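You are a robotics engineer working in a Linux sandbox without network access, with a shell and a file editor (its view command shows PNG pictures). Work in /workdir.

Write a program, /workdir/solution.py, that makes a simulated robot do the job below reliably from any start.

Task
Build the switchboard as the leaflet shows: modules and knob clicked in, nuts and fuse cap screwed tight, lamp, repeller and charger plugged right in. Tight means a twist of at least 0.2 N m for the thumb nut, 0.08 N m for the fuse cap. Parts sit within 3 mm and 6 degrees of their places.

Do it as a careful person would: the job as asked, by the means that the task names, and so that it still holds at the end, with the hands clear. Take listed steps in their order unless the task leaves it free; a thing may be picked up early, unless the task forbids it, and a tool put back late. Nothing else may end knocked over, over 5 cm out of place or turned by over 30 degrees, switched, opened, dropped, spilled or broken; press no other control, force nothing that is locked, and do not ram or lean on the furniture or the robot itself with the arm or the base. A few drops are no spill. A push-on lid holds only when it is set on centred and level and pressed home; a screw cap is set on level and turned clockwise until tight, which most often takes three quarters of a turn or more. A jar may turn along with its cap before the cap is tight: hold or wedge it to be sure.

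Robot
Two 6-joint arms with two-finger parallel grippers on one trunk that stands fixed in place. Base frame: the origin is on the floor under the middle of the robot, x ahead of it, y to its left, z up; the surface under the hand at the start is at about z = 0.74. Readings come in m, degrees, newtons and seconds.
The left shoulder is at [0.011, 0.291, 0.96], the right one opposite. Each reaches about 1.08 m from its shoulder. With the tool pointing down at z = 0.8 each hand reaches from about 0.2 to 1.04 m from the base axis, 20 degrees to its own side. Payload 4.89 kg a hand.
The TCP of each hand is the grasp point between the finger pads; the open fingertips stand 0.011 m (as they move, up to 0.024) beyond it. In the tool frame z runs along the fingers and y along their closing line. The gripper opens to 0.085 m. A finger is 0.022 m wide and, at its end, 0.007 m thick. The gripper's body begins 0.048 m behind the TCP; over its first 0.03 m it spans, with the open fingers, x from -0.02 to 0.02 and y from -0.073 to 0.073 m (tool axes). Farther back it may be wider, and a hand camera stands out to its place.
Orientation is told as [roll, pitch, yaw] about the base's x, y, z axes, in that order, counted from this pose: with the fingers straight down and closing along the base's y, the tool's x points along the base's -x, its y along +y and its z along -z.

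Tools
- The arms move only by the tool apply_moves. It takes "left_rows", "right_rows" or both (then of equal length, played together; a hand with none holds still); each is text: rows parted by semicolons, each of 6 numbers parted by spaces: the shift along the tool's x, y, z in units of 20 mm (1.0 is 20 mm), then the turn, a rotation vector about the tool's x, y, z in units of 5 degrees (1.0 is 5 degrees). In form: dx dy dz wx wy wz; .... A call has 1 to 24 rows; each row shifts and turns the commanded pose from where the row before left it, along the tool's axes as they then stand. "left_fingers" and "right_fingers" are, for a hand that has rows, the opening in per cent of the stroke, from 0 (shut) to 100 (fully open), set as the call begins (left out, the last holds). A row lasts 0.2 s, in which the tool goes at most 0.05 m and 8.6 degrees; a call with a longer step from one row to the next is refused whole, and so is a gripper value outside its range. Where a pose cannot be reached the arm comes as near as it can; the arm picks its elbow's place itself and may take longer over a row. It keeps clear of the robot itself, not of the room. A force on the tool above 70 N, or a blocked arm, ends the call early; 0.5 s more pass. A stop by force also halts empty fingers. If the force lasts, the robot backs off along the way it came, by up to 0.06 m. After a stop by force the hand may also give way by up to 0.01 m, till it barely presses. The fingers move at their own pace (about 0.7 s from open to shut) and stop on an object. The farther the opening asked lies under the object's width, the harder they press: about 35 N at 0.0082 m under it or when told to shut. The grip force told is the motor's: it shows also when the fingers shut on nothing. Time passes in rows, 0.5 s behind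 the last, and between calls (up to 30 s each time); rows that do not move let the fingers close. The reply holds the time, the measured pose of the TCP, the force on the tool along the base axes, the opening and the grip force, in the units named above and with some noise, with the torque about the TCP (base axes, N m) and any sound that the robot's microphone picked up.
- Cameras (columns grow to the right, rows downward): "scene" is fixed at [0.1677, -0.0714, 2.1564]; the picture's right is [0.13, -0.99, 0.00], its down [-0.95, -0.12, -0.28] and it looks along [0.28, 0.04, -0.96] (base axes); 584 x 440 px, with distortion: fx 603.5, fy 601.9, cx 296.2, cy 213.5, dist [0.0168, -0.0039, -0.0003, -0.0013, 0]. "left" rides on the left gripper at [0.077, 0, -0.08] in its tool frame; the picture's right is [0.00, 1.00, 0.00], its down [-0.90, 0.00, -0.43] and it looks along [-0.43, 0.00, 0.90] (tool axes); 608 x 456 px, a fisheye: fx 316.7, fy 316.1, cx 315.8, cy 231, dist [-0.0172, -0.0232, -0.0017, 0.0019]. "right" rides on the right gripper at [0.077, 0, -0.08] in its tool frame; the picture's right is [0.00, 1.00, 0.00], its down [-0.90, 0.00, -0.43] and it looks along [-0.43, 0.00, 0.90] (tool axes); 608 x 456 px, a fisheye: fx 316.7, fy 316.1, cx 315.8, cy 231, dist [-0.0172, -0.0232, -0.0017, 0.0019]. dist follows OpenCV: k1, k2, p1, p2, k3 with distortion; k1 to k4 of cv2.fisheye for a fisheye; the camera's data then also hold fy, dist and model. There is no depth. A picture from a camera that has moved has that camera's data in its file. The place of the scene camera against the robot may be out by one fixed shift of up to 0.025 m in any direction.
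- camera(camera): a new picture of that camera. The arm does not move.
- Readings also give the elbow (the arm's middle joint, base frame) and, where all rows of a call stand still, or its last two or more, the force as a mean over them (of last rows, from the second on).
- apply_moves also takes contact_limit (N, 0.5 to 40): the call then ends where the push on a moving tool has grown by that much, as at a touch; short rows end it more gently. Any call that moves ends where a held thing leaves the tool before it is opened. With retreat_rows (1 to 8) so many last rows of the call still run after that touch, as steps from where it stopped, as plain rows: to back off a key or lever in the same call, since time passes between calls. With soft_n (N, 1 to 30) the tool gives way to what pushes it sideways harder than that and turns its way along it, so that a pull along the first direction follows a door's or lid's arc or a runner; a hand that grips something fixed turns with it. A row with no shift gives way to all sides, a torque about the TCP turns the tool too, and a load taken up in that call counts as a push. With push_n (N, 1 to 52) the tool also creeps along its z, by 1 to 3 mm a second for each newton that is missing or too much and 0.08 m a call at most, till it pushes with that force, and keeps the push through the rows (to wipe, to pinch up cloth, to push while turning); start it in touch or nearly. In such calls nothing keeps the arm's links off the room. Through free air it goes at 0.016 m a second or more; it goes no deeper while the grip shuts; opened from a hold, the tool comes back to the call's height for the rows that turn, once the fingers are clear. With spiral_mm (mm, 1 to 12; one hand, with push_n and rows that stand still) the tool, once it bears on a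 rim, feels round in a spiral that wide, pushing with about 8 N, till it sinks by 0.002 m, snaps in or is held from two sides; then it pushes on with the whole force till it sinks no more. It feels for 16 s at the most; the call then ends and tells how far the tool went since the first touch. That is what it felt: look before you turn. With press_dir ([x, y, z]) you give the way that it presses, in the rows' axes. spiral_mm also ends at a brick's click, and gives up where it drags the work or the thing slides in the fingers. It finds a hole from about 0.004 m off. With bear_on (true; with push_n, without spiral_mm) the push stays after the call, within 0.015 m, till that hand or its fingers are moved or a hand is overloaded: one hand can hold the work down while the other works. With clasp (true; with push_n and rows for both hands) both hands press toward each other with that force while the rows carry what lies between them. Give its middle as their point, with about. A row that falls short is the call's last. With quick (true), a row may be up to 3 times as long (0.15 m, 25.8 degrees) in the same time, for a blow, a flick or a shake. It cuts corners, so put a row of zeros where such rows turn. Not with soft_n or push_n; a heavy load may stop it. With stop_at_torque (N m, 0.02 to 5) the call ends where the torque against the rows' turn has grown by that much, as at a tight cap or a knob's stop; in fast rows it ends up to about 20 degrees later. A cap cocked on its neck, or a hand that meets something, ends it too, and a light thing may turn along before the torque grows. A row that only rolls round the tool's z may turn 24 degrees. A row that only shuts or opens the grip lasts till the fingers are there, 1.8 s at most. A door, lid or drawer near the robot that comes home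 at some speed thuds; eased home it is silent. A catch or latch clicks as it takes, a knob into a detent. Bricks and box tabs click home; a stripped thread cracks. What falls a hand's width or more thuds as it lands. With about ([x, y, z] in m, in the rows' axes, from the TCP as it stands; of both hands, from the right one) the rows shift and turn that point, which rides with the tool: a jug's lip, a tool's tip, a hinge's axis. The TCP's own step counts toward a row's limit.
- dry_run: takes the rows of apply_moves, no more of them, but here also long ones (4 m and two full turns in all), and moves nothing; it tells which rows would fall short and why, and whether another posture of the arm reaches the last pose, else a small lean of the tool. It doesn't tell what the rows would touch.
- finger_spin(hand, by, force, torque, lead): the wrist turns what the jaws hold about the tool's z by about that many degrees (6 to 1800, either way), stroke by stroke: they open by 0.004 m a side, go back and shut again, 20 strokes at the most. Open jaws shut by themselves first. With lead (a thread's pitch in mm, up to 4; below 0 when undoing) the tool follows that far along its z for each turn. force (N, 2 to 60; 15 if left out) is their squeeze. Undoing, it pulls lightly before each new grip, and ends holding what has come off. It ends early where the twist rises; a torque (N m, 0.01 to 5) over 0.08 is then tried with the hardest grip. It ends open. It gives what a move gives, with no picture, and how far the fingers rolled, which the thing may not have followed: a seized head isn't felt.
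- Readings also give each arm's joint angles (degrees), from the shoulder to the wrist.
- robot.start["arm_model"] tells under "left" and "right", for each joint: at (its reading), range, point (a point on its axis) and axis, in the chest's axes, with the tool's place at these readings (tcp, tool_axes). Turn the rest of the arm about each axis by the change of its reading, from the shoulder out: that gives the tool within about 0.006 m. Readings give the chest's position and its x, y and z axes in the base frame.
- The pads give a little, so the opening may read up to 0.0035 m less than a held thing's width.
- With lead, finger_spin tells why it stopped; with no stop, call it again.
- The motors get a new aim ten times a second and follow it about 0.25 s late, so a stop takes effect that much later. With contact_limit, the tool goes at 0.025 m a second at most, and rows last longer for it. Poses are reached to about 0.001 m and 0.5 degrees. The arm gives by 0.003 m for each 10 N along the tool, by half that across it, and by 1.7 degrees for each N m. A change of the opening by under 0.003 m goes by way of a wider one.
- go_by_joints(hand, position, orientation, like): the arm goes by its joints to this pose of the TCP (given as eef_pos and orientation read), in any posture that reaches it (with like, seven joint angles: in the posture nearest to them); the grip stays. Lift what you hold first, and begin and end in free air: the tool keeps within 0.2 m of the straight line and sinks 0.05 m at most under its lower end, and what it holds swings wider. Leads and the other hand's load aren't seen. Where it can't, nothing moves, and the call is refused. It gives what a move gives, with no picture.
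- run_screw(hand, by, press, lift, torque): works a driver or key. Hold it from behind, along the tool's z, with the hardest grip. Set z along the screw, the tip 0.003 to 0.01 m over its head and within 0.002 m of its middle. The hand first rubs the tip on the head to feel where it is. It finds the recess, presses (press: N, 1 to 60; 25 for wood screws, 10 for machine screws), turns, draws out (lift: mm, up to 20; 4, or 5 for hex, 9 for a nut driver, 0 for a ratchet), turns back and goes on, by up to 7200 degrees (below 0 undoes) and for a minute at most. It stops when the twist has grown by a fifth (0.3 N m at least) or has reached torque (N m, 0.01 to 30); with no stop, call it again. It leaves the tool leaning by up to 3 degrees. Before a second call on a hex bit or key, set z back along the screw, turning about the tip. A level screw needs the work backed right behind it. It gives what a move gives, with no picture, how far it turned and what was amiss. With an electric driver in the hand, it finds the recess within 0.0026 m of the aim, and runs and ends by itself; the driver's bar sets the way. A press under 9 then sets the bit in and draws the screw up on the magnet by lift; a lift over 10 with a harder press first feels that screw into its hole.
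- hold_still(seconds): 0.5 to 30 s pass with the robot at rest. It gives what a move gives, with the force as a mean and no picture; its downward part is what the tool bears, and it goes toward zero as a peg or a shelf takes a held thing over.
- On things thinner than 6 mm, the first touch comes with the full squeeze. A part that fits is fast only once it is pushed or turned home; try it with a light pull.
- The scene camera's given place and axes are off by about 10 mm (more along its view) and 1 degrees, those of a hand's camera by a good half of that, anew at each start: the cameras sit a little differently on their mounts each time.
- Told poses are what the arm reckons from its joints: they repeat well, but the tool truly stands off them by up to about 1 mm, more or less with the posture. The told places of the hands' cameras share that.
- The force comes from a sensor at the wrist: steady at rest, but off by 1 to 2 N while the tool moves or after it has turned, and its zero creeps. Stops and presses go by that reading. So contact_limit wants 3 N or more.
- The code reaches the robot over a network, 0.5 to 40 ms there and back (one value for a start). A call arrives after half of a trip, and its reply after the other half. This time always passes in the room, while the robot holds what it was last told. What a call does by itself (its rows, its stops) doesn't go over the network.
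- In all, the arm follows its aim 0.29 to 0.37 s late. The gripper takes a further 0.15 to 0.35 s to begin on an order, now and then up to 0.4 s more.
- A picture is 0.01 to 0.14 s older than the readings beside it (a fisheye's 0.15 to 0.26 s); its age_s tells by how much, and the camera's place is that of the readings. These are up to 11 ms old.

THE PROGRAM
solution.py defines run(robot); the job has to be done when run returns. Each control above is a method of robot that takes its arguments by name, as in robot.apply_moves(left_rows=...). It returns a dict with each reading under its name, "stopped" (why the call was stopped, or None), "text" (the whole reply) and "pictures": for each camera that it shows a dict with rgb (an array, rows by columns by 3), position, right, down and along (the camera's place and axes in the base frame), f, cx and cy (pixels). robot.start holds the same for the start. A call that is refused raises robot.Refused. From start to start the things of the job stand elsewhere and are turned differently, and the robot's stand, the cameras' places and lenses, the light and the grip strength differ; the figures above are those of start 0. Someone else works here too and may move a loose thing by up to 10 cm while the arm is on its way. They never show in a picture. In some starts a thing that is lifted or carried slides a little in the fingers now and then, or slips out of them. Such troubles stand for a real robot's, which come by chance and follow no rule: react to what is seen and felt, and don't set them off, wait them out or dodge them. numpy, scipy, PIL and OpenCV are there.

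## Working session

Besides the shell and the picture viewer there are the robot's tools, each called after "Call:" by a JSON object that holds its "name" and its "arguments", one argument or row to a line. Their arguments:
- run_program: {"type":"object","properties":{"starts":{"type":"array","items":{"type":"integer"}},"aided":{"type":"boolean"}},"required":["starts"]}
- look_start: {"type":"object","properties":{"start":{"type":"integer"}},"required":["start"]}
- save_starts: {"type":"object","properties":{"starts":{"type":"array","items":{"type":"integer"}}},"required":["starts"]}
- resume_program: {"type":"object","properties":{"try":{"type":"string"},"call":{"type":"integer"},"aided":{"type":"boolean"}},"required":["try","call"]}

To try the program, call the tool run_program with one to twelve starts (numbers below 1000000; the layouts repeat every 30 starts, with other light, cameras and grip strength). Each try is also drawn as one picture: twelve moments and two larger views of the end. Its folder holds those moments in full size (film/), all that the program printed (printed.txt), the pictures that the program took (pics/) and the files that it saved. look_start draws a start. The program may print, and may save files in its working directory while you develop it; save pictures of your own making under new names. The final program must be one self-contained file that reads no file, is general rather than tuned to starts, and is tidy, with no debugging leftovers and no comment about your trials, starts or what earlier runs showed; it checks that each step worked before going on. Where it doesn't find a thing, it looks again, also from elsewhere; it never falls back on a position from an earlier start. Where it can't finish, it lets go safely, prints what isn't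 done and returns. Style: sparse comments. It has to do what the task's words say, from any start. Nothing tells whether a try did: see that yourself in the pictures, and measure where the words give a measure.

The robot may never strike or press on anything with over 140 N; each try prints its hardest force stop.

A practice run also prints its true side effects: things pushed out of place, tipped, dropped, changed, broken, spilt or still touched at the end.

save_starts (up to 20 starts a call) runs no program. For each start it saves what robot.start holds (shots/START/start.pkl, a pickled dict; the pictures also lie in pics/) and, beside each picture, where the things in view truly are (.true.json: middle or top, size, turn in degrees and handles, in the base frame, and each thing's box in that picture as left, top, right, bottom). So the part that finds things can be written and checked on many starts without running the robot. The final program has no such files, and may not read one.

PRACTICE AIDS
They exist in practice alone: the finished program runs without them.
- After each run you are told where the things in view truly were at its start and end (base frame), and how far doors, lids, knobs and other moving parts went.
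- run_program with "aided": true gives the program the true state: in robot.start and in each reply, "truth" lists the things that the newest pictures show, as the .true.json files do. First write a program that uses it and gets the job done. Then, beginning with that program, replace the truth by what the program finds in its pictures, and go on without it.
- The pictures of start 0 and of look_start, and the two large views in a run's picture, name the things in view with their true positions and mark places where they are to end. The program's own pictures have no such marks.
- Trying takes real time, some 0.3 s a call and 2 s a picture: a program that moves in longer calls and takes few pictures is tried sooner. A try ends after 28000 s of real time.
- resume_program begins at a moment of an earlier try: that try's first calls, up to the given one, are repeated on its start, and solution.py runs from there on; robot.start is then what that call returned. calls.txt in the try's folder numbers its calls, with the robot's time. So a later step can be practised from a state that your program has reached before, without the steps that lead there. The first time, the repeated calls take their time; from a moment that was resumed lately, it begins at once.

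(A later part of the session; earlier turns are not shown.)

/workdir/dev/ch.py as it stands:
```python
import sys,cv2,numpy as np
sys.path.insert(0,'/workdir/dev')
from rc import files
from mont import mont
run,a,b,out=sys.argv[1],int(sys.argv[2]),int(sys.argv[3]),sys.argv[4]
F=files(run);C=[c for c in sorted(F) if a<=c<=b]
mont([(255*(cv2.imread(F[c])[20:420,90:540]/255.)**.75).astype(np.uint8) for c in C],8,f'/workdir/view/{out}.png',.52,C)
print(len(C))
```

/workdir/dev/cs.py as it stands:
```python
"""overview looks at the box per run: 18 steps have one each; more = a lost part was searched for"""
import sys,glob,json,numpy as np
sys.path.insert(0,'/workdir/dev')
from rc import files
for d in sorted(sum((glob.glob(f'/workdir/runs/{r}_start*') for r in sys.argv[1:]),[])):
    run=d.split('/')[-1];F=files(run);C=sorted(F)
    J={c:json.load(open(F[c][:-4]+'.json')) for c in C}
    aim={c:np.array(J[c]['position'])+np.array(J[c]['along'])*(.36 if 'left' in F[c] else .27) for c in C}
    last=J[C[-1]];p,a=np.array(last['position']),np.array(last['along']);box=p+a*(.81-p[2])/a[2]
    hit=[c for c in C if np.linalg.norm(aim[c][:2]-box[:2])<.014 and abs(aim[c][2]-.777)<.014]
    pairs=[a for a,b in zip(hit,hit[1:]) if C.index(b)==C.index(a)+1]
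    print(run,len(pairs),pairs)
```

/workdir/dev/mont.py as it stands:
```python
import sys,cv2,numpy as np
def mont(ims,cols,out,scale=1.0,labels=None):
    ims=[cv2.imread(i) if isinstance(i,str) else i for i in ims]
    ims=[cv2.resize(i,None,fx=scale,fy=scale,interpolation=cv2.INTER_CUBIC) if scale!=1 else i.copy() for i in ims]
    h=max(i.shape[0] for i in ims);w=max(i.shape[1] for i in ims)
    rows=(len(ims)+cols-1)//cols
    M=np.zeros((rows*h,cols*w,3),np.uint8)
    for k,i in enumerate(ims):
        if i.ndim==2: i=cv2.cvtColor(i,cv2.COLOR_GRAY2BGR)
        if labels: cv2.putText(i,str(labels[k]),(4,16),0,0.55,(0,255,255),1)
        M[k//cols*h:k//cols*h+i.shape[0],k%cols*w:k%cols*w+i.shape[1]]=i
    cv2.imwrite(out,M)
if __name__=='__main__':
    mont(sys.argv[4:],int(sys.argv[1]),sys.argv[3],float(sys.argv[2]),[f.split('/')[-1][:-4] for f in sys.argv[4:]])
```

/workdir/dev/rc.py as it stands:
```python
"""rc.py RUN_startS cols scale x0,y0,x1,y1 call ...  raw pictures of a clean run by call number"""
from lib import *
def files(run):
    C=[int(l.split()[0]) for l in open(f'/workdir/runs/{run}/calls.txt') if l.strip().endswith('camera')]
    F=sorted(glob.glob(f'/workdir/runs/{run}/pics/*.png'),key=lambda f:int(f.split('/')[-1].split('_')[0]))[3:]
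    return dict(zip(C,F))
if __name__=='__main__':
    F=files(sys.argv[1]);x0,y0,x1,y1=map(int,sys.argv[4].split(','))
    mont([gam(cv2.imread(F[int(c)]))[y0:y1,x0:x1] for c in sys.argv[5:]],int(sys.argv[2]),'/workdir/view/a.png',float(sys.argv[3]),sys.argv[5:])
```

```bash
cd /workdir && cmp solution.py bak/solution049.py; python dev/cs.py 049
```

```text
049_start347 19 [36, 62, 88, 114, 139, 166, 192, 219, 247, 272, 299, 328, 369, 410, 437, 465, 499, 545, 572]
049_start349 19 [36, 65, 92, 117, 160, 187, 213, 256, 283, 310, 339, 366, 408, 450, 476, 502, 535, 578, 604]
049_start351 19 [36, 62, 88, 113, 139, 166, 194, 221, 249, 276, 304, 333, 374, 417, 443, 470, 503, 547, 574]
049_start355 21 [36, 63, 88, 114, 140, 168, 194, 220, 248, 276, 315, 369, 395, 414, 465, 505, 531, 557, 591, 619, 645]
049_start356 19 [36, 63, 88, 114, 139, 166, 192, 219, 246, 272, 300, 327, 368, 409, 434, 459, 494, 537, 563]
049_start358 20 [36, 54, 89, 114, 140, 166, 192, 220, 280, 306, 332, 360, 386, 436, 493, 518, 544, 578, 623, 650]
049_start361 19 [36, 63, 89, 117, 142, 170, 198, 259, 286, 313, 341, 367, 405, 441, 465, 490, 523, 568, 594]
049_start364 19 [36, 63, 88, 114, 158, 186, 212, 275, 301, 327, 354, 382, 423, 465, 491, 516, 550, 593, 620]
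```

Call:
{"name": "run_program", "arguments": {
  "starts": [395,401,403,414,417,419,420,432]
}}

```text
start 395: the program ran to its end; ended at 1597 s after 618 calls; force stops 0; side effects: none; picture: runs/050_start395/film.png
truly, at the start (base frame, m): surface box middle [0.619, -0.017, 0.777], turned -100.0 degrees; module grid middle [0.481, 0.261, 0.752], turned -89.0 degrees; cover plate middle [0.737, 0.304, 0.772], turned -90.0 degrees; cartridge fuse middle [0.548, -0.489, 0.752], turned -170.0 degrees; socket module middle [0.746, -0.216, 0.764], turned -118.0 degrees; switch module middle [0.653, -0.205, 0.766], turned -90.0 degrees; switch module middle [0.653, -0.249, 0.766], turned -90.0 degrees; socket module middle [0.738, -0.295, 0.764], turned -90.0 degrees; fuse module middle [0.653, -0.293, 0.77], turned -90.0 degrees; pilot module middle [0.653, -0.337, 0.765], turned -90.0 degrees; dimmer module middle [0.653, -0.381, 0.771], turned -90.0 degrees; switch module middle [0.64, -0.475, 0.758], turned -113.0 degrees; socket module middle [0.738, -0.37, 0.764], turned -90.0 degrees; thumb nut middle [0.599, -0.197, 0.755], turned 121.0 degrees; thumb nut middle [0.526, -0.264, 0.751], turned -119.0 degrees; fuse cap middle [0.503, -0.389, 0.752], turned -96.0 degrees
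truly, at the end (base frame, m): surface box middle [0.62, -0.018, 0.777], turned -100.0 degrees; module grid middle [0.619, -0.019, 0.792], turned -100.0 degrees; cover plate middle [0.619, -0.019, 0.81], turned 80.0 degrees; socket module middle [0.66, 0.023, 0.794], turned -100.0 degrees; switch module middle [0.653, -0.012, 0.795], turned -99.0 degrees; switch module middle [0.65, -0.036, 0.795], turned -99.0 degrees; socket module middle [0.643, -0.072, 0.794], turned -100.0 degrees; fuse module middle [0.597, 0.046, 0.8], turned 80.0 degrees; pilot module middle [0.593, 0.022, 0.794], turned 80.0 degrees; dimmer module middle [0.588, -0.001, 0.8], turned 80.0 degrees; switch module middle [0.585, -0.025, 0.795], turned -101.0 degrees; socket module middle [0.578, -0.06, 0.794], turned -100.0 degrees; thumb nut middle [0.635, 0.07, 0.812], turned 154.0 degrees; thumb nut middle [0.604, -0.107, 0.812], turned -142.0 degrees; fuse cap middle [0.597, 0.046, 0.828], turned -7.0 degrees; dimmer knob middle [0.588, -0.001, 0.821], turned -83.0 degrees
All parts are fitted.

start 401: the program ran to its end; ended at 1992 s after 717 calls; force stops 0; side effects: none; picture: runs/050_start401/film.png
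truly, at the start (base frame, m): surface box middle [0.752, 0.0, 0.777], turned 12.0 degrees; module grid middle [0.48, 0.292, 0.752], turned -41.0 degrees; cover plate middle [0.773, 0.319, 0.772], turned -102.0 degrees; cartridge fuse middle [0.654, -0.449, 0.752], turned -26.0 degrees; socket module middle [0.788, -0.17, 0.764], turned -90.0 degrees; switch module middle [0.703, -0.155, 0.766], turned -90.0 degrees; switch module middle [0.703, -0.199, 0.766], turned -90.0 degrees; socket module middle [0.788, -0.245, 0.764], turned -90.0 degrees; fuse module middle [0.703, -0.243, 0.77], turned -90.0 degrees; pilot module middle [0.703, -0.287, 0.765], turned -90.0 degrees; dimmer module middle [0.703, -0.331, 0.771], turned -90.0 degrees; switch module middle [0.703, -0.375, 0.766], turned -90.0 degrees; socket module middle [0.788, -0.32, 0.764], turned -90.0 degrees; thumb nut middle [0.489, -0.166, 0.747], turned -138.0 degrees; thumb nut middle [0.63, -0.249, 0.755], turned -127.0 degrees; fuse cap middle [0.647, -0.313, 0.76], turned -22.0 degrees
truly, at the end (base frame, m): surface box middle [0.752, 0.0, 0.777], turned 12.0 degrees; module grid middle [0.752, 0.001, 0.792], turned 12.0 degrees; cover plate middle [0.773, 0.319, 0.772], turned -102.0 degrees; cartridge fuse middle [0.654, -0.449, 0.752], turned -26.0 degrees; socket module middle [0.698, 0.023, 0.794], turned 12.0 degrees; switch module middle [0.757, 0.036, 0.796], turned -168.0 degrees; switch module middle [0.734, 0.03, 0.795], turned -168.0 degrees; socket module middle [0.792, 0.043, 0.794], turned 13.0 degrees; fuse module middle [0.703, -0.243, 0.77], turned -90.0 degrees; pilot module middle [0.703, -0.287, 0.765], turned -90.0 degrees; dimmer module middle [0.703, -0.331, 0.771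], turned -90.0 degrees; switch module middle [0.703, -0.375, 0.766], turned -90.0 degrees; socket module middle [0.806, -0.021, 0.794], turned 12.0 degrees; thumb nut middle [0.489, -0.166, 0.747], turned -138.0 degrees; thumb nut middle [0.63, -0.249, 0.755], turned -127.0 degrees; fuse cap middle [0.647, -0.313, 0.76], turned -22.0 degrees
Stopped: the switch has moved
Not fitted: switch, fuse module, pilot light, dimmer, cover, thumb nut, thumb nut, fuse, knob, fuse cap, charger, repeller, lamp

start 403: the program ran to its end; ended at 1635 s after 605 calls; force stops 0; side effects: none; picture: runs/050_start403/film.png
truly, at the start (base frame, m): surface box middle [0.46, 0.076, 0.777], turned -1.0 degrees; module grid middle [0.481, 0.344, 0.756], turned -162.0 degrees; cover plate middle [0.719, 0.349, 0.772], turned -93.0 degrees; cartridge fuse middle [0.477, -0.443, 0.752], turned -154.0 degrees; socket module middle [0.688, -0.17, 0.764], turned -90.0 degrees; switch module middle [0.549, -0.12, 0.765], turned 167.0 degrees; switch module middle [0.603, -0.199, 0.766], turned -90.0 degrees; socket module middle [0.688, -0.245, 0.764], turned -90.0 degrees; fuse module middle [0.603, -0.243, 0.77], turned -90.0 degrees; pilot module middle [0.603, -0.287, 0.765], turned -90.0 degrees; dimmer module middle [0.61, -0.351, 0.771], turned -84.0 degrees; switch module middle [0.607, -0.43, 0.758], turned -93.0 degrees; socket module middle [0.688, -0.32, 0.764], turned -90.0 degrees; thumb nut middle [0.412, -0.237, 0.747], turned 132.0 degrees; thumb nut middle [0.523, -0.225, 0.755], turned -90.0 degrees; fuse cap middle [0.387, -0.182, 0.752], turned -19.0 degrees
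truly, at the end (base frame, m): surface box middle [0.459, 0.075, 0.777], turned -1.0 degrees; module grid middle [0.458, 0.074, 0.792], turned -1.0 degrees; cover plate middle [0.459, 0.074, 0.81], turned 179.0 degrees; cartridge fuse middle [0.398, 0.043, 0.823], turned -175.0 degrees; socket module middle [0.411, 0.109, 0.794], turned -1.0 degrees; switch module middle [0.47, 0.042, 0.795], turned 179.0 degrees; switch module middle [0.471, 0.108, 0.795], turned 179.0 degrees; socket module middle [0.507, 0.106, 0.794], turned -2.0 degrees; fuse module middle [0.398, 0.043, 0.8], turned 180.0 degrees; pilot module middle [0.422, 0.042, 0.794], turned 179.0 degrees; dimmer module middle [0.446, 0.042, 0.8], turned -1.0 degrees; switch module middle [0.447, 0.108, 0.795], turned 179.0 degrees; socket module middle [0.506, 0.04, 0.794], turned -1.0 degrees; thumb nut middle [0.369, 0.077, 0.812], turned 138.0 degrees; thumb nut middle [0.549, 0.073, 0.812], turned -54.0 degrees; fuse cap middle [0.398, 0.043, 0.827], turned -17.0 degrees
All parts are fitted.

start 414: the program ran to its end; ended at 1671 s after 651 calls; force stops 0; side effects: none; picture: runs/050_start414/film.png
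truly, at the start (base frame, m): surface box middle [0.643, 0.049, 0.777], turned -94.0 degrees; module grid middle [0.439, 0.259, 0.75], turned 99.0 degrees; cover plate middle [0.689, 0.388, 0.772], turned -83.0 degrees; cartridge fuse middle [0.42, -0.312, 0.752], turned -135.0 degrees; socket module middle [0.673, -0.117, 0.762], turned 176.0 degrees; switch module middle [0.603, -0.155, 0.766], turned -90.0 degrees; switch module middle [0.603, -0.199, 0.766], turned -90.0 degrees; socket module middle [0.688, -0.245, 0.764], turned -90.0 degrees; fuse module middle [0.603, -0.243, 0.77], turned -90.0 degrees; pilot module middle [0.603, -0.287, 0.765], turned -90.0 degrees; dimmer module middle [0.603, -0.331, 0.771], turned -90.0 degrees; switch module middle [0.577, -0.443, 0.758], turned -62.0 degrees; socket module middle [0.688, -0.32, 0.764], turned -90.0 degrees; thumb nut middle [0.55, -0.121, 0.749], turned -80.0 degrees; thumb nut middle [0.436, -0.137, 0.747], turned -39.0 degrees; fuse cap middle [0.526, -0.296, 0.76], turned -166.0 degrees
truly, at the end (base frame, m): surface box middle [0.643, 0.05, 0.777], turned -94.0 degrees; module grid middle [0.642, 0.05, 0.792], turned -94.0 degrees; cover plate middle [0.643, 0.05, 0.81], turned 86.0 degrees; socket module middle [0.678, 0.095, 0.794], turned 86.0 degrees; switch module middle [0.675, 0.036, 0.795], turned -94.0 degrees; switch module middle [0.676, 0.059, 0.795], turned -94.0 degrees; socket module middle [0.672, 0.0, 0.794], turned -94.0 degrees; fuse module middle [0.614, 0.112, 0.8], turned -93.0 degrees; pilot module middle [0.612, 0.088, 0.794], turned 86.0 degrees; dimmer module middle [0.61, 0.064, 0.8], turned 86.0 degrees; switch module middle [0.609, 0.04, 0.796], turned -94.0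 degrees; socket module middle [0.606, 0.004, 0.794], turned -94.0 degrees; thumb nut middle [0.636, -0.04, 0.812], turned -168.0 degrees; thumb nut middle [0.649, 0.139, 0.812], turned -11.0 degrees; fuse cap middle [0.614, 0.112, 0.827], turned -164.0 degrees; dimmer knob middle [0.61, 0.064, 0.821], turned 101.0 degrees
All parts are fitted.

start 417: the program ran to its end; ended at 1661 s after 617 calls; force stops 0; side effects: none; picture: runs/050_start417/film.png
truly, at the start (base frame, m): surface box middle [0.408, 0.01, 0.777], turned 89.0 degrees; module grid middle [0.513, 0.332, 0.759], turned -45.0 degrees; cover plate middle [0.816, 0.353, 0.758], turned 18.0 degrees; cartridge fuse middle [0.503, -0.359, 0.76], turned -28.0 degrees; socket module middle [0.688, -0.17, 0.764], turned -90.0 degrees; switch module middle [0.568, -0.117, 0.763], turned 42.0 degrees; switch module middle [0.603, -0.199, 0.766], turned -90.0 degrees; socket module middle [0.688, -0.245, 0.764], turned -90.0 degrees; fuse module middle [0.603, -0.243, 0.77], turned -90.0 degrees; pilot module middle [0.603, -0.287, 0.765], turned -90.0 degrees; dimmer module middle [0.603, -0.331, 0.771], turned -90.0 degrees; switch module middle [0.614, -0.423, 0.758], turned 6.0 degrees; socket module middle [0.688, -0.32, 0.764], turned -90.0 degrees; thumb nut middle [0.534, -0.204, 0.755], turned -67.0 degrees; thumb nut middle [0.332, -0.155, 0.747], turned 54.0 degrees; fuse cap middle [0.495, -0.324, 0.76], turned -98.0 degrees
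truly, at the end (base frame, m): surface box middle [0.405, 0.007, 0.777], turned 89.0 degrees; module grid middle [0.405, 0.007, 0.792], turned 89.0 degrees; cover plate middle [0.405, 0.008, 0.81], turned -91.0 degrees; socket module middle [0.371, -0.04, 0.794], turned -92.0 degrees; switch module middle [0.372, -0.004, 0.795], turned 89.0 degrees; switch module middle [0.438, 0.018, 0.795], turned -91.0 degrees; socket module middle [0.373, 0.056, 0.794], turned -92.0 degrees; fuse module middle [0.437, -0.053, 0.8], turned -90.0 degrees; pilot module middle [0.437, -0.03, 0.794], turned -91.0 degrees; dimmer module middle [0.437, -0.006, 0.8], turned 89.0 degrees; switch module middle [0.372, 0.02, 0.795], turned -91.0 degrees; socket module middle [0.438, 0.054, 0.794], turned -91.0 degrees; thumb nut middle [0.403, -0.083, 0.812], turned -134.0 degrees; thumb nut middle [0.407, 0.097, 0.812], turned 29.0 degrees; fuse cap middle [0.437, -0.053, 0.827], turned -36.0 degrees; dimmer knob middle [0.437, -0.006, 0.821], turned 0.0 degrees
All parts are fitted.

start 419: the program ran to its end; ended at 1648 s after 648 calls; force stops 0; side effects: none; picture: runs/050_start419/film.png
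truly, at the start (base frame, m): surface box middle [0.659, -0.017, 0.777], turned 0.0 degrees; module grid middle [0.541, 0.263, 0.756], turned -177.0 degrees; cover plate middle [0.734, 0.369, 0.772], turned -71.0 degrees; cartridge fuse middle [0.597, -0.459, 0.752], turned 27.0 degrees; socket module middle [0.738, -0.22, 0.764], turned -90.0 degrees; switch module middle [0.637, -0.141, 0.751], turned -83.0 degrees; switch module middle [0.653, -0.249, 0.766], turned -90.0 degrees; socket module middle [0.738, -0.295, 0.764], turned -90.0 degrees; fuse module middle [0.653, -0.293, 0.77], turned -90.0 degrees; pilot module middle [0.653, -0.337, 0.765], turned -90.0 degrees; dimmer module middle [0.653, -0.381, 0.771], turned -90.0 degrees; switch module middle [0.64, -0.524, 0.758], turned 25.0 degrees; socket module middle [0.738, -0.37, 0.764], turned -90.0 degrees; thumb nut middle [0.489, -0.202, 0.747], turned 100.0 degrees; thumb nut middle [0.599, -0.262, 0.755], turned 162.0 degrees; fuse cap middle [0.599, -0.346, 0.76], turned 18.0 degrees
truly, at the end (base frame, m): surface box middle [0.659, -0.017, 0.777], turned 0.0 degrees; module grid middle [0.658, -0.018, 0.792], turned 0.0 degrees; cover plate middle [0.659, -0.017, 0.81], turned 1.0 degrees; cartridge fuse middle [0.599, -0.05, 0.823], turned 119.0 degrees; socket module middle [0.61, 0.015, 0.794], turned 1.0 degrees; switch module middle [0.67, 0.016, 0.795], turned 180.0 degrees; switch module middle [0.646, 0.015, 0.796], turned -180.0 degrees; socket module middle [0.706, 0.016, 0.794], turned 1.0 degrees; fuse module middle [0.599, -0.051, 0.8], turned 2.0 degrees; pilot module middle [0.622, -0.05, 0.794], turned 0.0 degrees; dimmer module middle [0.646, -0.051, 0.8], turned 0.0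 degrees; switch module middle [0.67, -0.05, 0.796], turned -180.0 degrees; socket module middle [0.706, -0.05, 0.794], turned 0.0 degrees; thumb nut middle [0.749, -0.017, 0.812], turned 72.0 degrees; thumb nut middle [0.569, -0.018, 0.812], turned 124.0 degrees; fuse cap middle [0.599, -0.051, 0.827], turned 109.0 degrees
All parts are fitted.

start 420: the program ran to its end; ended at 1708 s after 616 calls; force stops 0; side effects: none; picture: runs/050_start420/film.png
truly, at the start (base frame, m): surface box middle [0.463, 0.035, 0.777], turned 125.0 degrees; module grid middle [0.498, 0.312, 0.756], turned 24.0 degrees; cover plate middle [0.703, 0.383, 0.772], turned -80.0 degrees; cartridge fuse middle [0.573, -0.447, 0.752], turned -96.0 degrees; socket module middle [0.688, -0.17, 0.764], turned -90.0 degrees; switch module middle [0.603, -0.155, 0.766], turned -90.0 degrees; switch module middle [0.603, -0.199, 0.766], turned -90.0 degrees; socket module middle [0.688, -0.245, 0.764], turned -90.0 degrees; fuse module middle [0.603, -0.243, 0.77], turned -90.0 degrees; pilot module middle [0.603, -0.287, 0.765], turned -90.0 degrees; dimmer module middle [0.603, -0.331, 0.771], turned -90.0 degrees; switch module middle [0.637, -0.455, 0.758], turned -14.0 degrees; socket module middle [0.688, -0.32, 0.764], turned -90.0 degrees; thumb nut middle [0.523, -0.165, 0.755], turned -90.0 degrees; thumb nut middle [0.457, -0.199, 0.747], turned -158.0 degrees; fuse cap middle [0.511, -0.342, 0.76], turned 31.0 degrees
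truly, at the end (base frame, m): surface box middle [0.462, 0.034, 0.777], turned 125.0 degrees; module grid middle [0.461, 0.034, 0.792], turned 125.0 degrees; cover plate middle [0.461, 0.035, 0.81], turned -55.0 degrees; cartridge fuse middle [0.522, 0.004, 0.822], turned -6.0 degrees; socket module middle [0.462, -0.024, 0.794], turned -55.0 degrees; switch module middle [0.427, 0.025, 0.795], turned -54.0 degrees; switch module middle [0.441, 0.005, 0.795], turned 125.0 degrees; socket module middle [0.406, 0.055, 0.794], turned -55.0 degrees; fuse module middle [0.522, 0.004, 0.799], turned 127.0 degrees; pilot module middle [0.509, 0.024, 0.794], turned -55.0 degrees; dimmer module middle [0.495, 0.043, 0.8], turned -55.0 degrees; switch module middle [0.481, 0.063, 0.795], turned 125.0 degrees; socket module middle [0.46, 0.093, 0.794], turned -55.0 degrees; thumb nut middle [0.514, -0.039, 0.812], turned -157.0 degrees; thumb nut middle [0.41, 0.108, 0.812], turned -179.0 degrees; fuse cap middle [0.522, 0.004, 0.827], turned 32.0 degrees
All parts are fitted.

start 432: the program ran to its end; ended at 1619 s after 623 calls; force stops 0; side effects: none; picture: runs/050_start432/film.png
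truly, at the start (base frame, m): surface box middle [0.681, -0.079, 0.777], turned -83.0 degrees; module grid middle [0.392, 0.0, 0.747], turned -85.0 degrees; cover plate middle [0.678, 0.236, 0.772], turned -91.0 degrees; cartridge fuse middle [0.539, -0.498, 0.76], turned 38.0 degrees; socket module middle [0.688, -0.27, 0.764], turned -90.0 degrees; switch module middle [0.603, -0.255, 0.766], turned -90.0 degrees; switch module middle [0.603, -0.299, 0.766], turned -90.0 degrees; socket module middle [0.688, -0.345, 0.764], turned -90.0 degrees; fuse module middle [0.603, -0.343, 0.77], turned -90.0 degrees; pilot module middle [0.622, -0.395, 0.765], turned 132.0 degrees; dimmer module middle [0.573, -0.46, 0.771], turned 80.0 degrees; switch module middle [0.442, -0.552, 0.758], turned 24.0 degrees; socket module middle [0.688, -0.42, 0.764], turned -90.0 degrees; thumb nut middle [0.535, -0.273, 0.755], turned -59.0 degrees; thumb nut middle [0.441, -0.26, 0.747], turned 175.0 degrees; fuse cap middle [0.426, -0.331, 0.752], turned -176.0 degrees
truly, at the end (base frame, m): surface box middle [0.681, -0.08, 0.777], turned -83.0 degrees; module grid middle [0.68, -0.08, 0.792], turned -83.0 degrees; cover plate middle [0.68, -0.08, 0.81], turned -83.0 degrees; cartridge fuse middle [0.641, -0.025, 0.823], turned 67.0 degrees; socket module middle [0.707, -0.029, 0.794], turned -83.0 degrees; switch module middle [0.715, -0.088, 0.795], turned -83.0 degrees; switch module middle [0.649, -0.096, 0.795], turned -83.0 degrees; socket module middle [0.719, -0.124, 0.794], turned -83.0 degrees; fuse module middle [0.64, -0.025, 0.8], turned -83.0 degrees; pilot module middle [0.643, -0.048, 0.794], turned -83.0 degrees; dimmer module middle [0.646, -0.072, 0.8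], turned -83.0 degrees; switch module middle [0.711, -0.064, 0.795], turned 97.0 degrees; socket module middle [0.653, -0.132, 0.794], turned -83.0 degrees; thumb nut middle [0.67, 0.01, 0.812], turned -113.0 degrees; thumb nut middle [0.692, -0.169, 0.812], turned 148.0 degrees; fuse cap middle [0.64, -0.025, 0.827], turned -117.0 degrees
All parts are fitted.
```

```bash
cd /workdir; python dev/cs.py 050; python dev/ch.py 050_start401 188 290 a
```

```text
050_start395 19 [36, 63, 105, 130, 157, 183, 210, 237, 265, 291, 320, 350, 387, 433, 459, 485, 520, 563, 589]
050_start401 0 []
050_start403 20 [36, 65, 92, 117, 143, 172, 198, 224, 252, 279, 306, 334, 354, 398, 435, 461, 488, 521, 549, 575]
050_start414 19 [36, 65, 90, 116, 142, 169, 195, 222, 266, 295, 323, 350, 386, 421, 446, 516, 549, 576, 621]
050_start417 19 [36, 63, 88, 115, 145, 171, 231, 257, 284, 310, 338, 366, 407, 447, 471, 497, 531, 562, 588]
050_start419 19 [36, 65, 90, 123, 149, 177, 235, 279, 306, 332, 360, 387, 425, 462, 486, 511, 544, 590, 618]
050_start420 19 [36, 63, 88, 113, 144, 170, 197, 241, 268, 295, 322, 348, 388, 431, 457, 483, 516, 542, 585]
050_start432 19 [36, 62, 87, 114, 140, 184, 210, 236, 263, 291, 319, 345, 381, 418, 443, 485, 518, 563, 593]
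43
```

View /workdir/view/a.png

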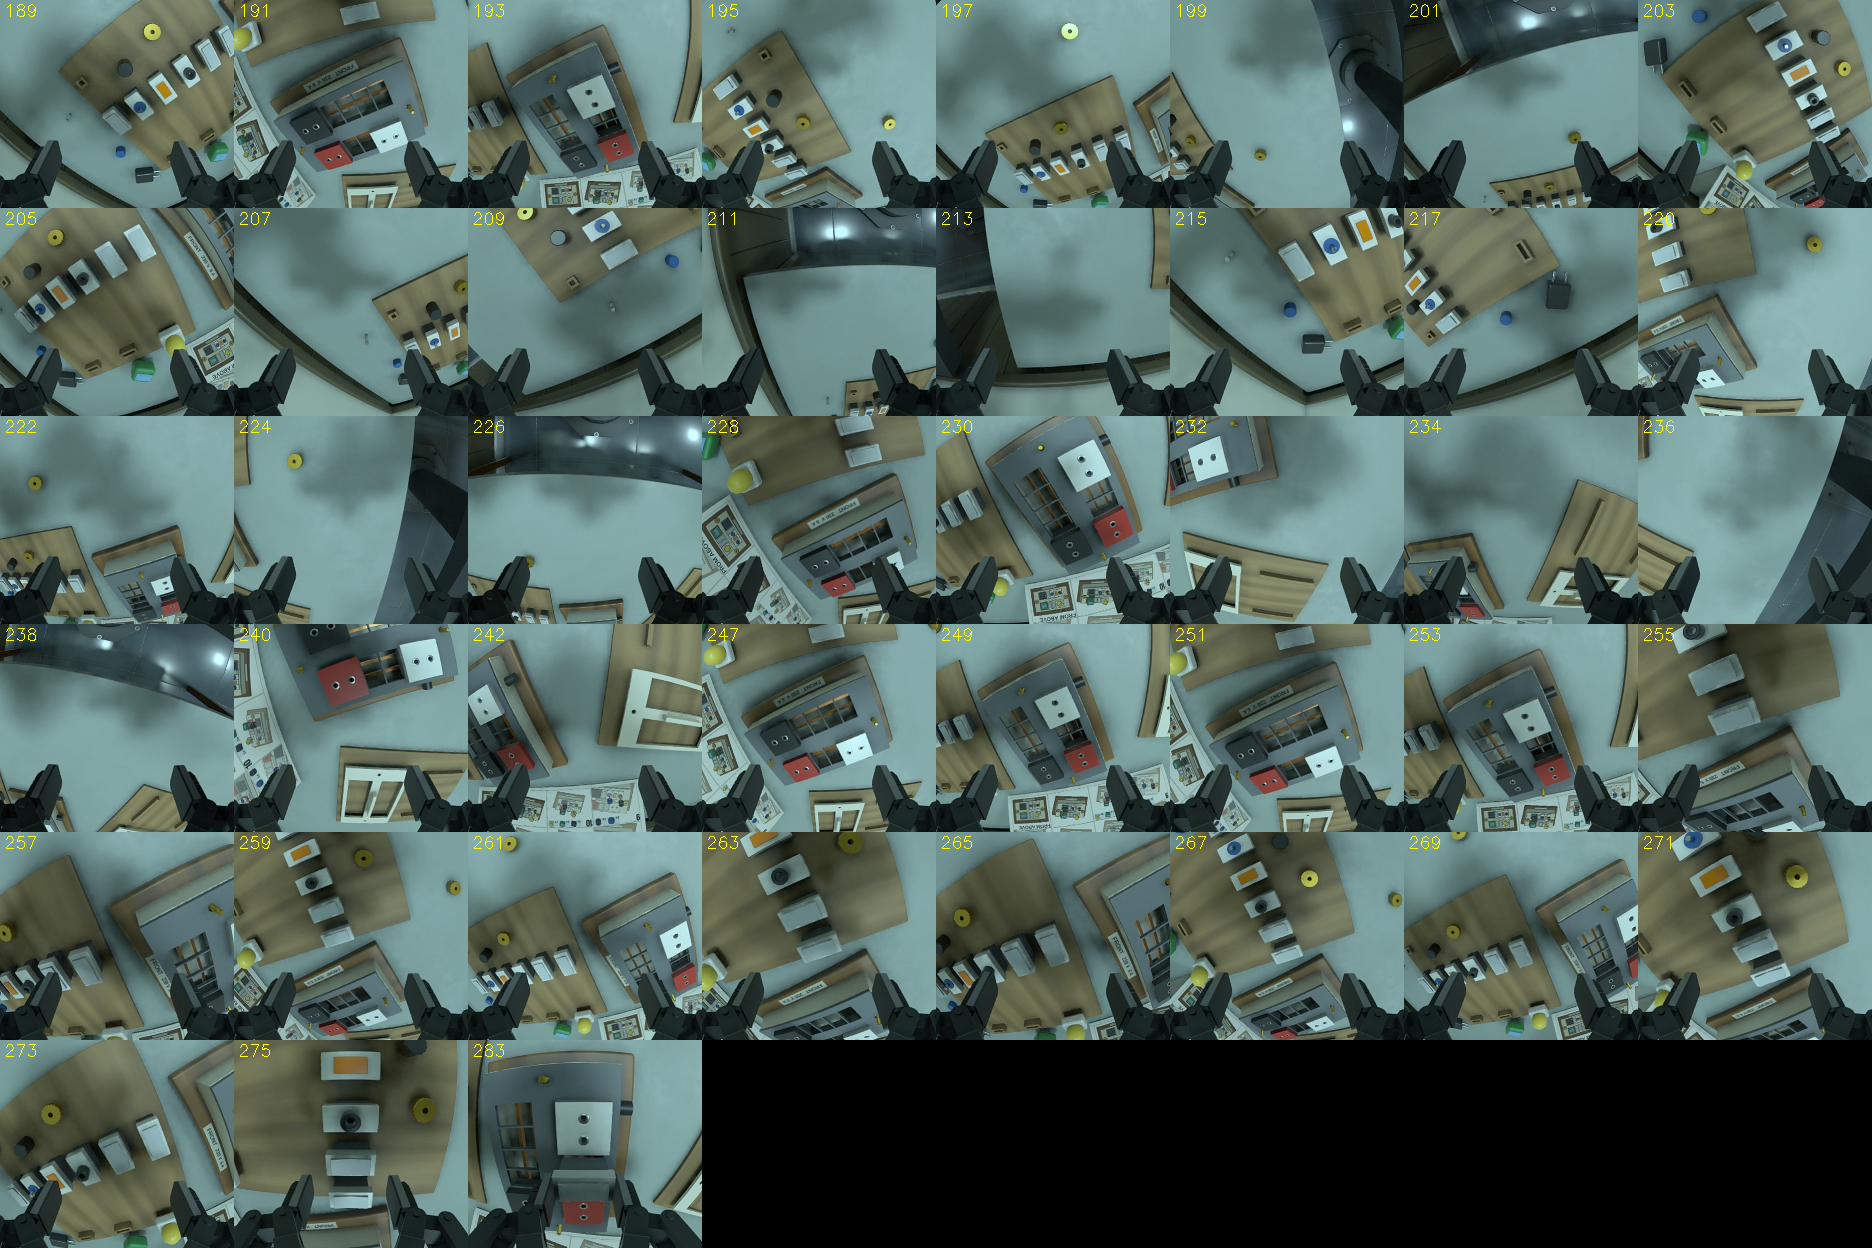

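```bash
cd /workdir && python dev/ch.py 050_start401 138 187 a; python dev/ch.py 050_start401 640 717 b; python - <<'EOF'
import cv2,numpy as np
a,b=cv2.imread('/workdir/view/a.png'),cv2.imread('/workdir/view/b.png')
cv2.imwrite('/workdir/view/a.png',np.vstack([a,b]))
EOF
sed -n 1,125p src/c_vision.py
```

```text
25
21


# ---------------------------------------------------------------- pictures

# Each colour from shade to glare, against the bench: log R/G, log B/G, log brightness, spreads of the first two.
TONES = {
    BENCH: [(0, -.07, -1, .014, .03), (0, -.02, -.35, .009, .016), (0, 0, .15, .008, .012)],
    WOOD: [(.37, -.5, -1.45, .05, .08), (.31, -.38, -.6, .035, .06), (.29, -.3, -.35, .035, .06),
           (.19, -.08, -.15, .03, .04)],
    WHITE: [(.11, -.15, -.8, .045, .06), (.07, -.02, -.2, .022, .035), (.055, .045, .4, .015, .022),
            (.02, .06, .6, .03, .05)],
    CREAM: [(.125, -.21, -.9, .03, .045), (.11, -.13, -.3, .02, .03), (.08, -.04, .45, .013, .022)],
    DARK: [(.28, -.42, -1.95, .06, .09), (.1, -.15, -1.85, .07, .08), (.03, -.03, -1.45, .04, .05),
           (.04, .01, -.9, .022, .03), (.05, .05, -.1, .013, .02)],
    GREY: [(.18, -.28, -1.4, .07, .09), (.035, 0, -.9, .022, .035), (.025, .055, -.2, .01, .016)],
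    RED: [(1.15, -.6, -1.5, .16, .15), (1.2, -.17, -.65, .15, .07), (.6, 0, -.15, .09, .04), (.25, .05, .3, .05, .03)],
    GREEN: [(-.55, -.85, -1.6, .13, .12), (-.66, -.58, -.7, .08, .08), (-.25, -.2, -.1, .06, .06)],
    BLUE: [(-.4, .3, -1.6, .16, .17), (-.55, .62, -.75, .12, .09), (-.3, .5, -.45, .08, .07), (-.08, .26, 0, .05, .06)],
    SKY: [(-.31, .15, -1, .05, .07), (-.31, .29, .15, .025, .03)],
    YELLOW: [(.22, -1.25, -1, .04, .17), (.19, -1.05, 0, .022, .11), (.13, -.55, .3, .025, .12)],
    BRASS: [(.48, -1.8, -1.2, .13, .35), (.31, -1.2, -.6, .035, .25), (.28, -.95, .2, .035, .13),
            (.05, -.55, .45, .05, .15), (.02, -.12, .62, .03, .07)],
    ORANGE: [(.68, -2.3, -.4, .05, .3), (.65, -.9, -.2, .05, .2), (.55, -.8, -.9, .06, .15), (.35, -.35, .3, .07, .1)],
}


@functools.cache
def colour_table():
    """For each tint and brightness, how much (-1 to 1) it speaks for each colour."""
    u, v, light = np.meshgrid(0.06 * np.sinh((np.arange(96) - 46) / 12), 0.08 * np.sinh((np.arange(96) - 54) / 12),
                              np.arange(32) / 10 - 2.4, indexing='ij', sparse=True)
    density = np.zeros((ANY + 1, 96, 96, 32))
    for colour, knots in TONES.items():
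        line = np.concatenate([np.linspace(a, b, 12) for a, b in zip(knots, knots[1:])])
        for u0, v0, light0, du, dv in line:
            density[colour] += (np.exp(-0.5 * ((u - u0) / du) ** 2) / du * np.exp(-0.5 * ((v - v0) / dv) ** 2) / dv
                                * np.exp(-0.5 * ((light - light0) / 0.2) ** 2) / len(line))
    ground = density[BENCH] + density[WOOD]
    things = density.sum(0) - ground
    against = np.array([density[WOOD] + things, density[BENCH] + things] + [ground + 0.03 * things] * (ANY - 1))
    table = (density - against) / (density + against + 0.3)
    table[ANY] = -0.3 * table[:2].max(0)
    table[WOOD] = np.maximum(table[WOOD], -0.5 - 0.5 * table[BENCH])
    table[WHITE] = np.maximum(table[WHITE], np.minimum(0.45 * table[GREY] - 0.55, 4 * (light + 0.85)))
    table[DARK] = np.maximum(table[DARK], np.minimum(np.clip(-2 * (light + 0.95), -1, 0.6),
                                                     0.2 - table[[RED, GREEN, BLUE, BRASS]].max(0)))
    return np.moveaxis(table, 0, -1).astype(np.float32)


def sample(image, uv):
    return cv2.remap(image, uv.astype(np.float32), None, cv2.INTER_LINEAR)


class View:
    def __init__(self, picture, arm):
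        self.arm, self.tool, self.opening = arm, arm.tool.copy(), round(arm.width)
        self.size = picture['rgb'].shape[:2]
        self.focal = np.array([picture['f'], picture['fy']])
        self.middle = np.array([picture['cx'], picture['cy']])
        self.lens = np.r_[picture['dist'][::-1], 1]
        self.image = cv2.GaussianBlur(picture['rgb'].astype(np.float32), (0, 0), 0.7)
        self.place()

    def place(self):
        """Takes up the camera's mount, and marks the pixels that neither the lens's rim nor the hand hides."""
        self.pose = self.tool @ self.arm.mount
        self.eye = self.pose[:3, 3]
        free = np.zeros(self.size, np.uint8)
        cv2.circle(free, tuple(self.middle.astype(int)), int(self.focal[0]), 1, -1)
        for solid in gripper(self.opening).solids[:-3]:
            free &= ~self.cover(apply(self.tool, solid.edges[:, :3]))
        self.free = cv2.erode(free, np.ones((7, 7), np.uint8), borderValue=0).astype(np.float32)

    def project(self, points):
        q = (points - self.eye) @ self.pose[:3, :3]
        r = np.hypot(q[..., 0], q[..., 1]) + 1e-12
        theta = np.minimum(np.arctan2(r, q[..., 2]), 1.5)
        return q[..., :2] * (theta * np.polyval(self.lens, theta * theta) / r)[..., None] * self.focal + self.middle

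    def cover(self, points):
        area = np.zeros(self.size, np.uint8)
        points = points[(points - self.eye) @ self.pose[:3, 2] > 0]
        if len(points):
            cv2.fillConvexPoly(area, cv2.convexHull(self.project(points).round().astype(np.int32)), 1)
        return area

    def rays(self, uv):
        q = (uv - self.middle) / self.focal
        r = theta = norm(q) + 1e-12
        for _ in range(5):
            theta = r / np.polyval(self.lens, theta * theta)
        return np.concatenate([q * (np.sin(theta) / r)[..., None], np.cos(theta)[..., None]], -1) @ self.pose[:3, :3].T

    def votes(self, rgb):
        level = rgb / self.arm.white.astype(np.float32) + 0.03
        u = np.arcsinh(np.log(level[..., 0] / level[..., 1]) / 0.06) * 12 + 46.5
        v = np.arcsinh(np.log(level[..., 2] / level[..., 1]) / 0.08) * 12 + 54.5
        light = np.log(level.mean(-1)) * 10 + 24.5
        votes = colour_table()[u.clip(0, 95).astype(int), v.clip(0, 95).astype(int), light.clip(0, 31).astype(int)]
        for colour in (WHITE, CREAM, BRASS):
            votes[(rgb[..., 0] > 245) & (rgb[..., 1] > 190), colour] = 0.8
        return votes

    def votes_at(self, uv):
        return self.votes(sample(self.image, uv))

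    def agreement(self, profile, colours):
        """How well the colours on the two sides of each step suit those of the shape."""
        votes = self.votes(profile)
        rows = np.arange(len(colours))
        result = 1.0
        for side, own, other in ((votes[:, :-10], *colours.T), (votes[:, 10:], *colours.T[::-1])):
            known = ((own != NOTHING) & (own != ANY))[:, None]
            outside = ((own == NOTHING) & (other != ANY))[:, None]
            result = result * (1 + 0.8 * known * np.minimum(side[rows, :, own], 0)
                               - 0.4 * outside * np.maximum(side[rows, :, other], 0))
        return result


class Change(View):
    """A view that speaks against things where an earlier one from the same place shows the same."""

    def __init__(self, view, before, moved_by):
        vars(self).update(vars(view))
        uv = plane(*map(np.arange, view.size), 0)[..., 1::-1]
```

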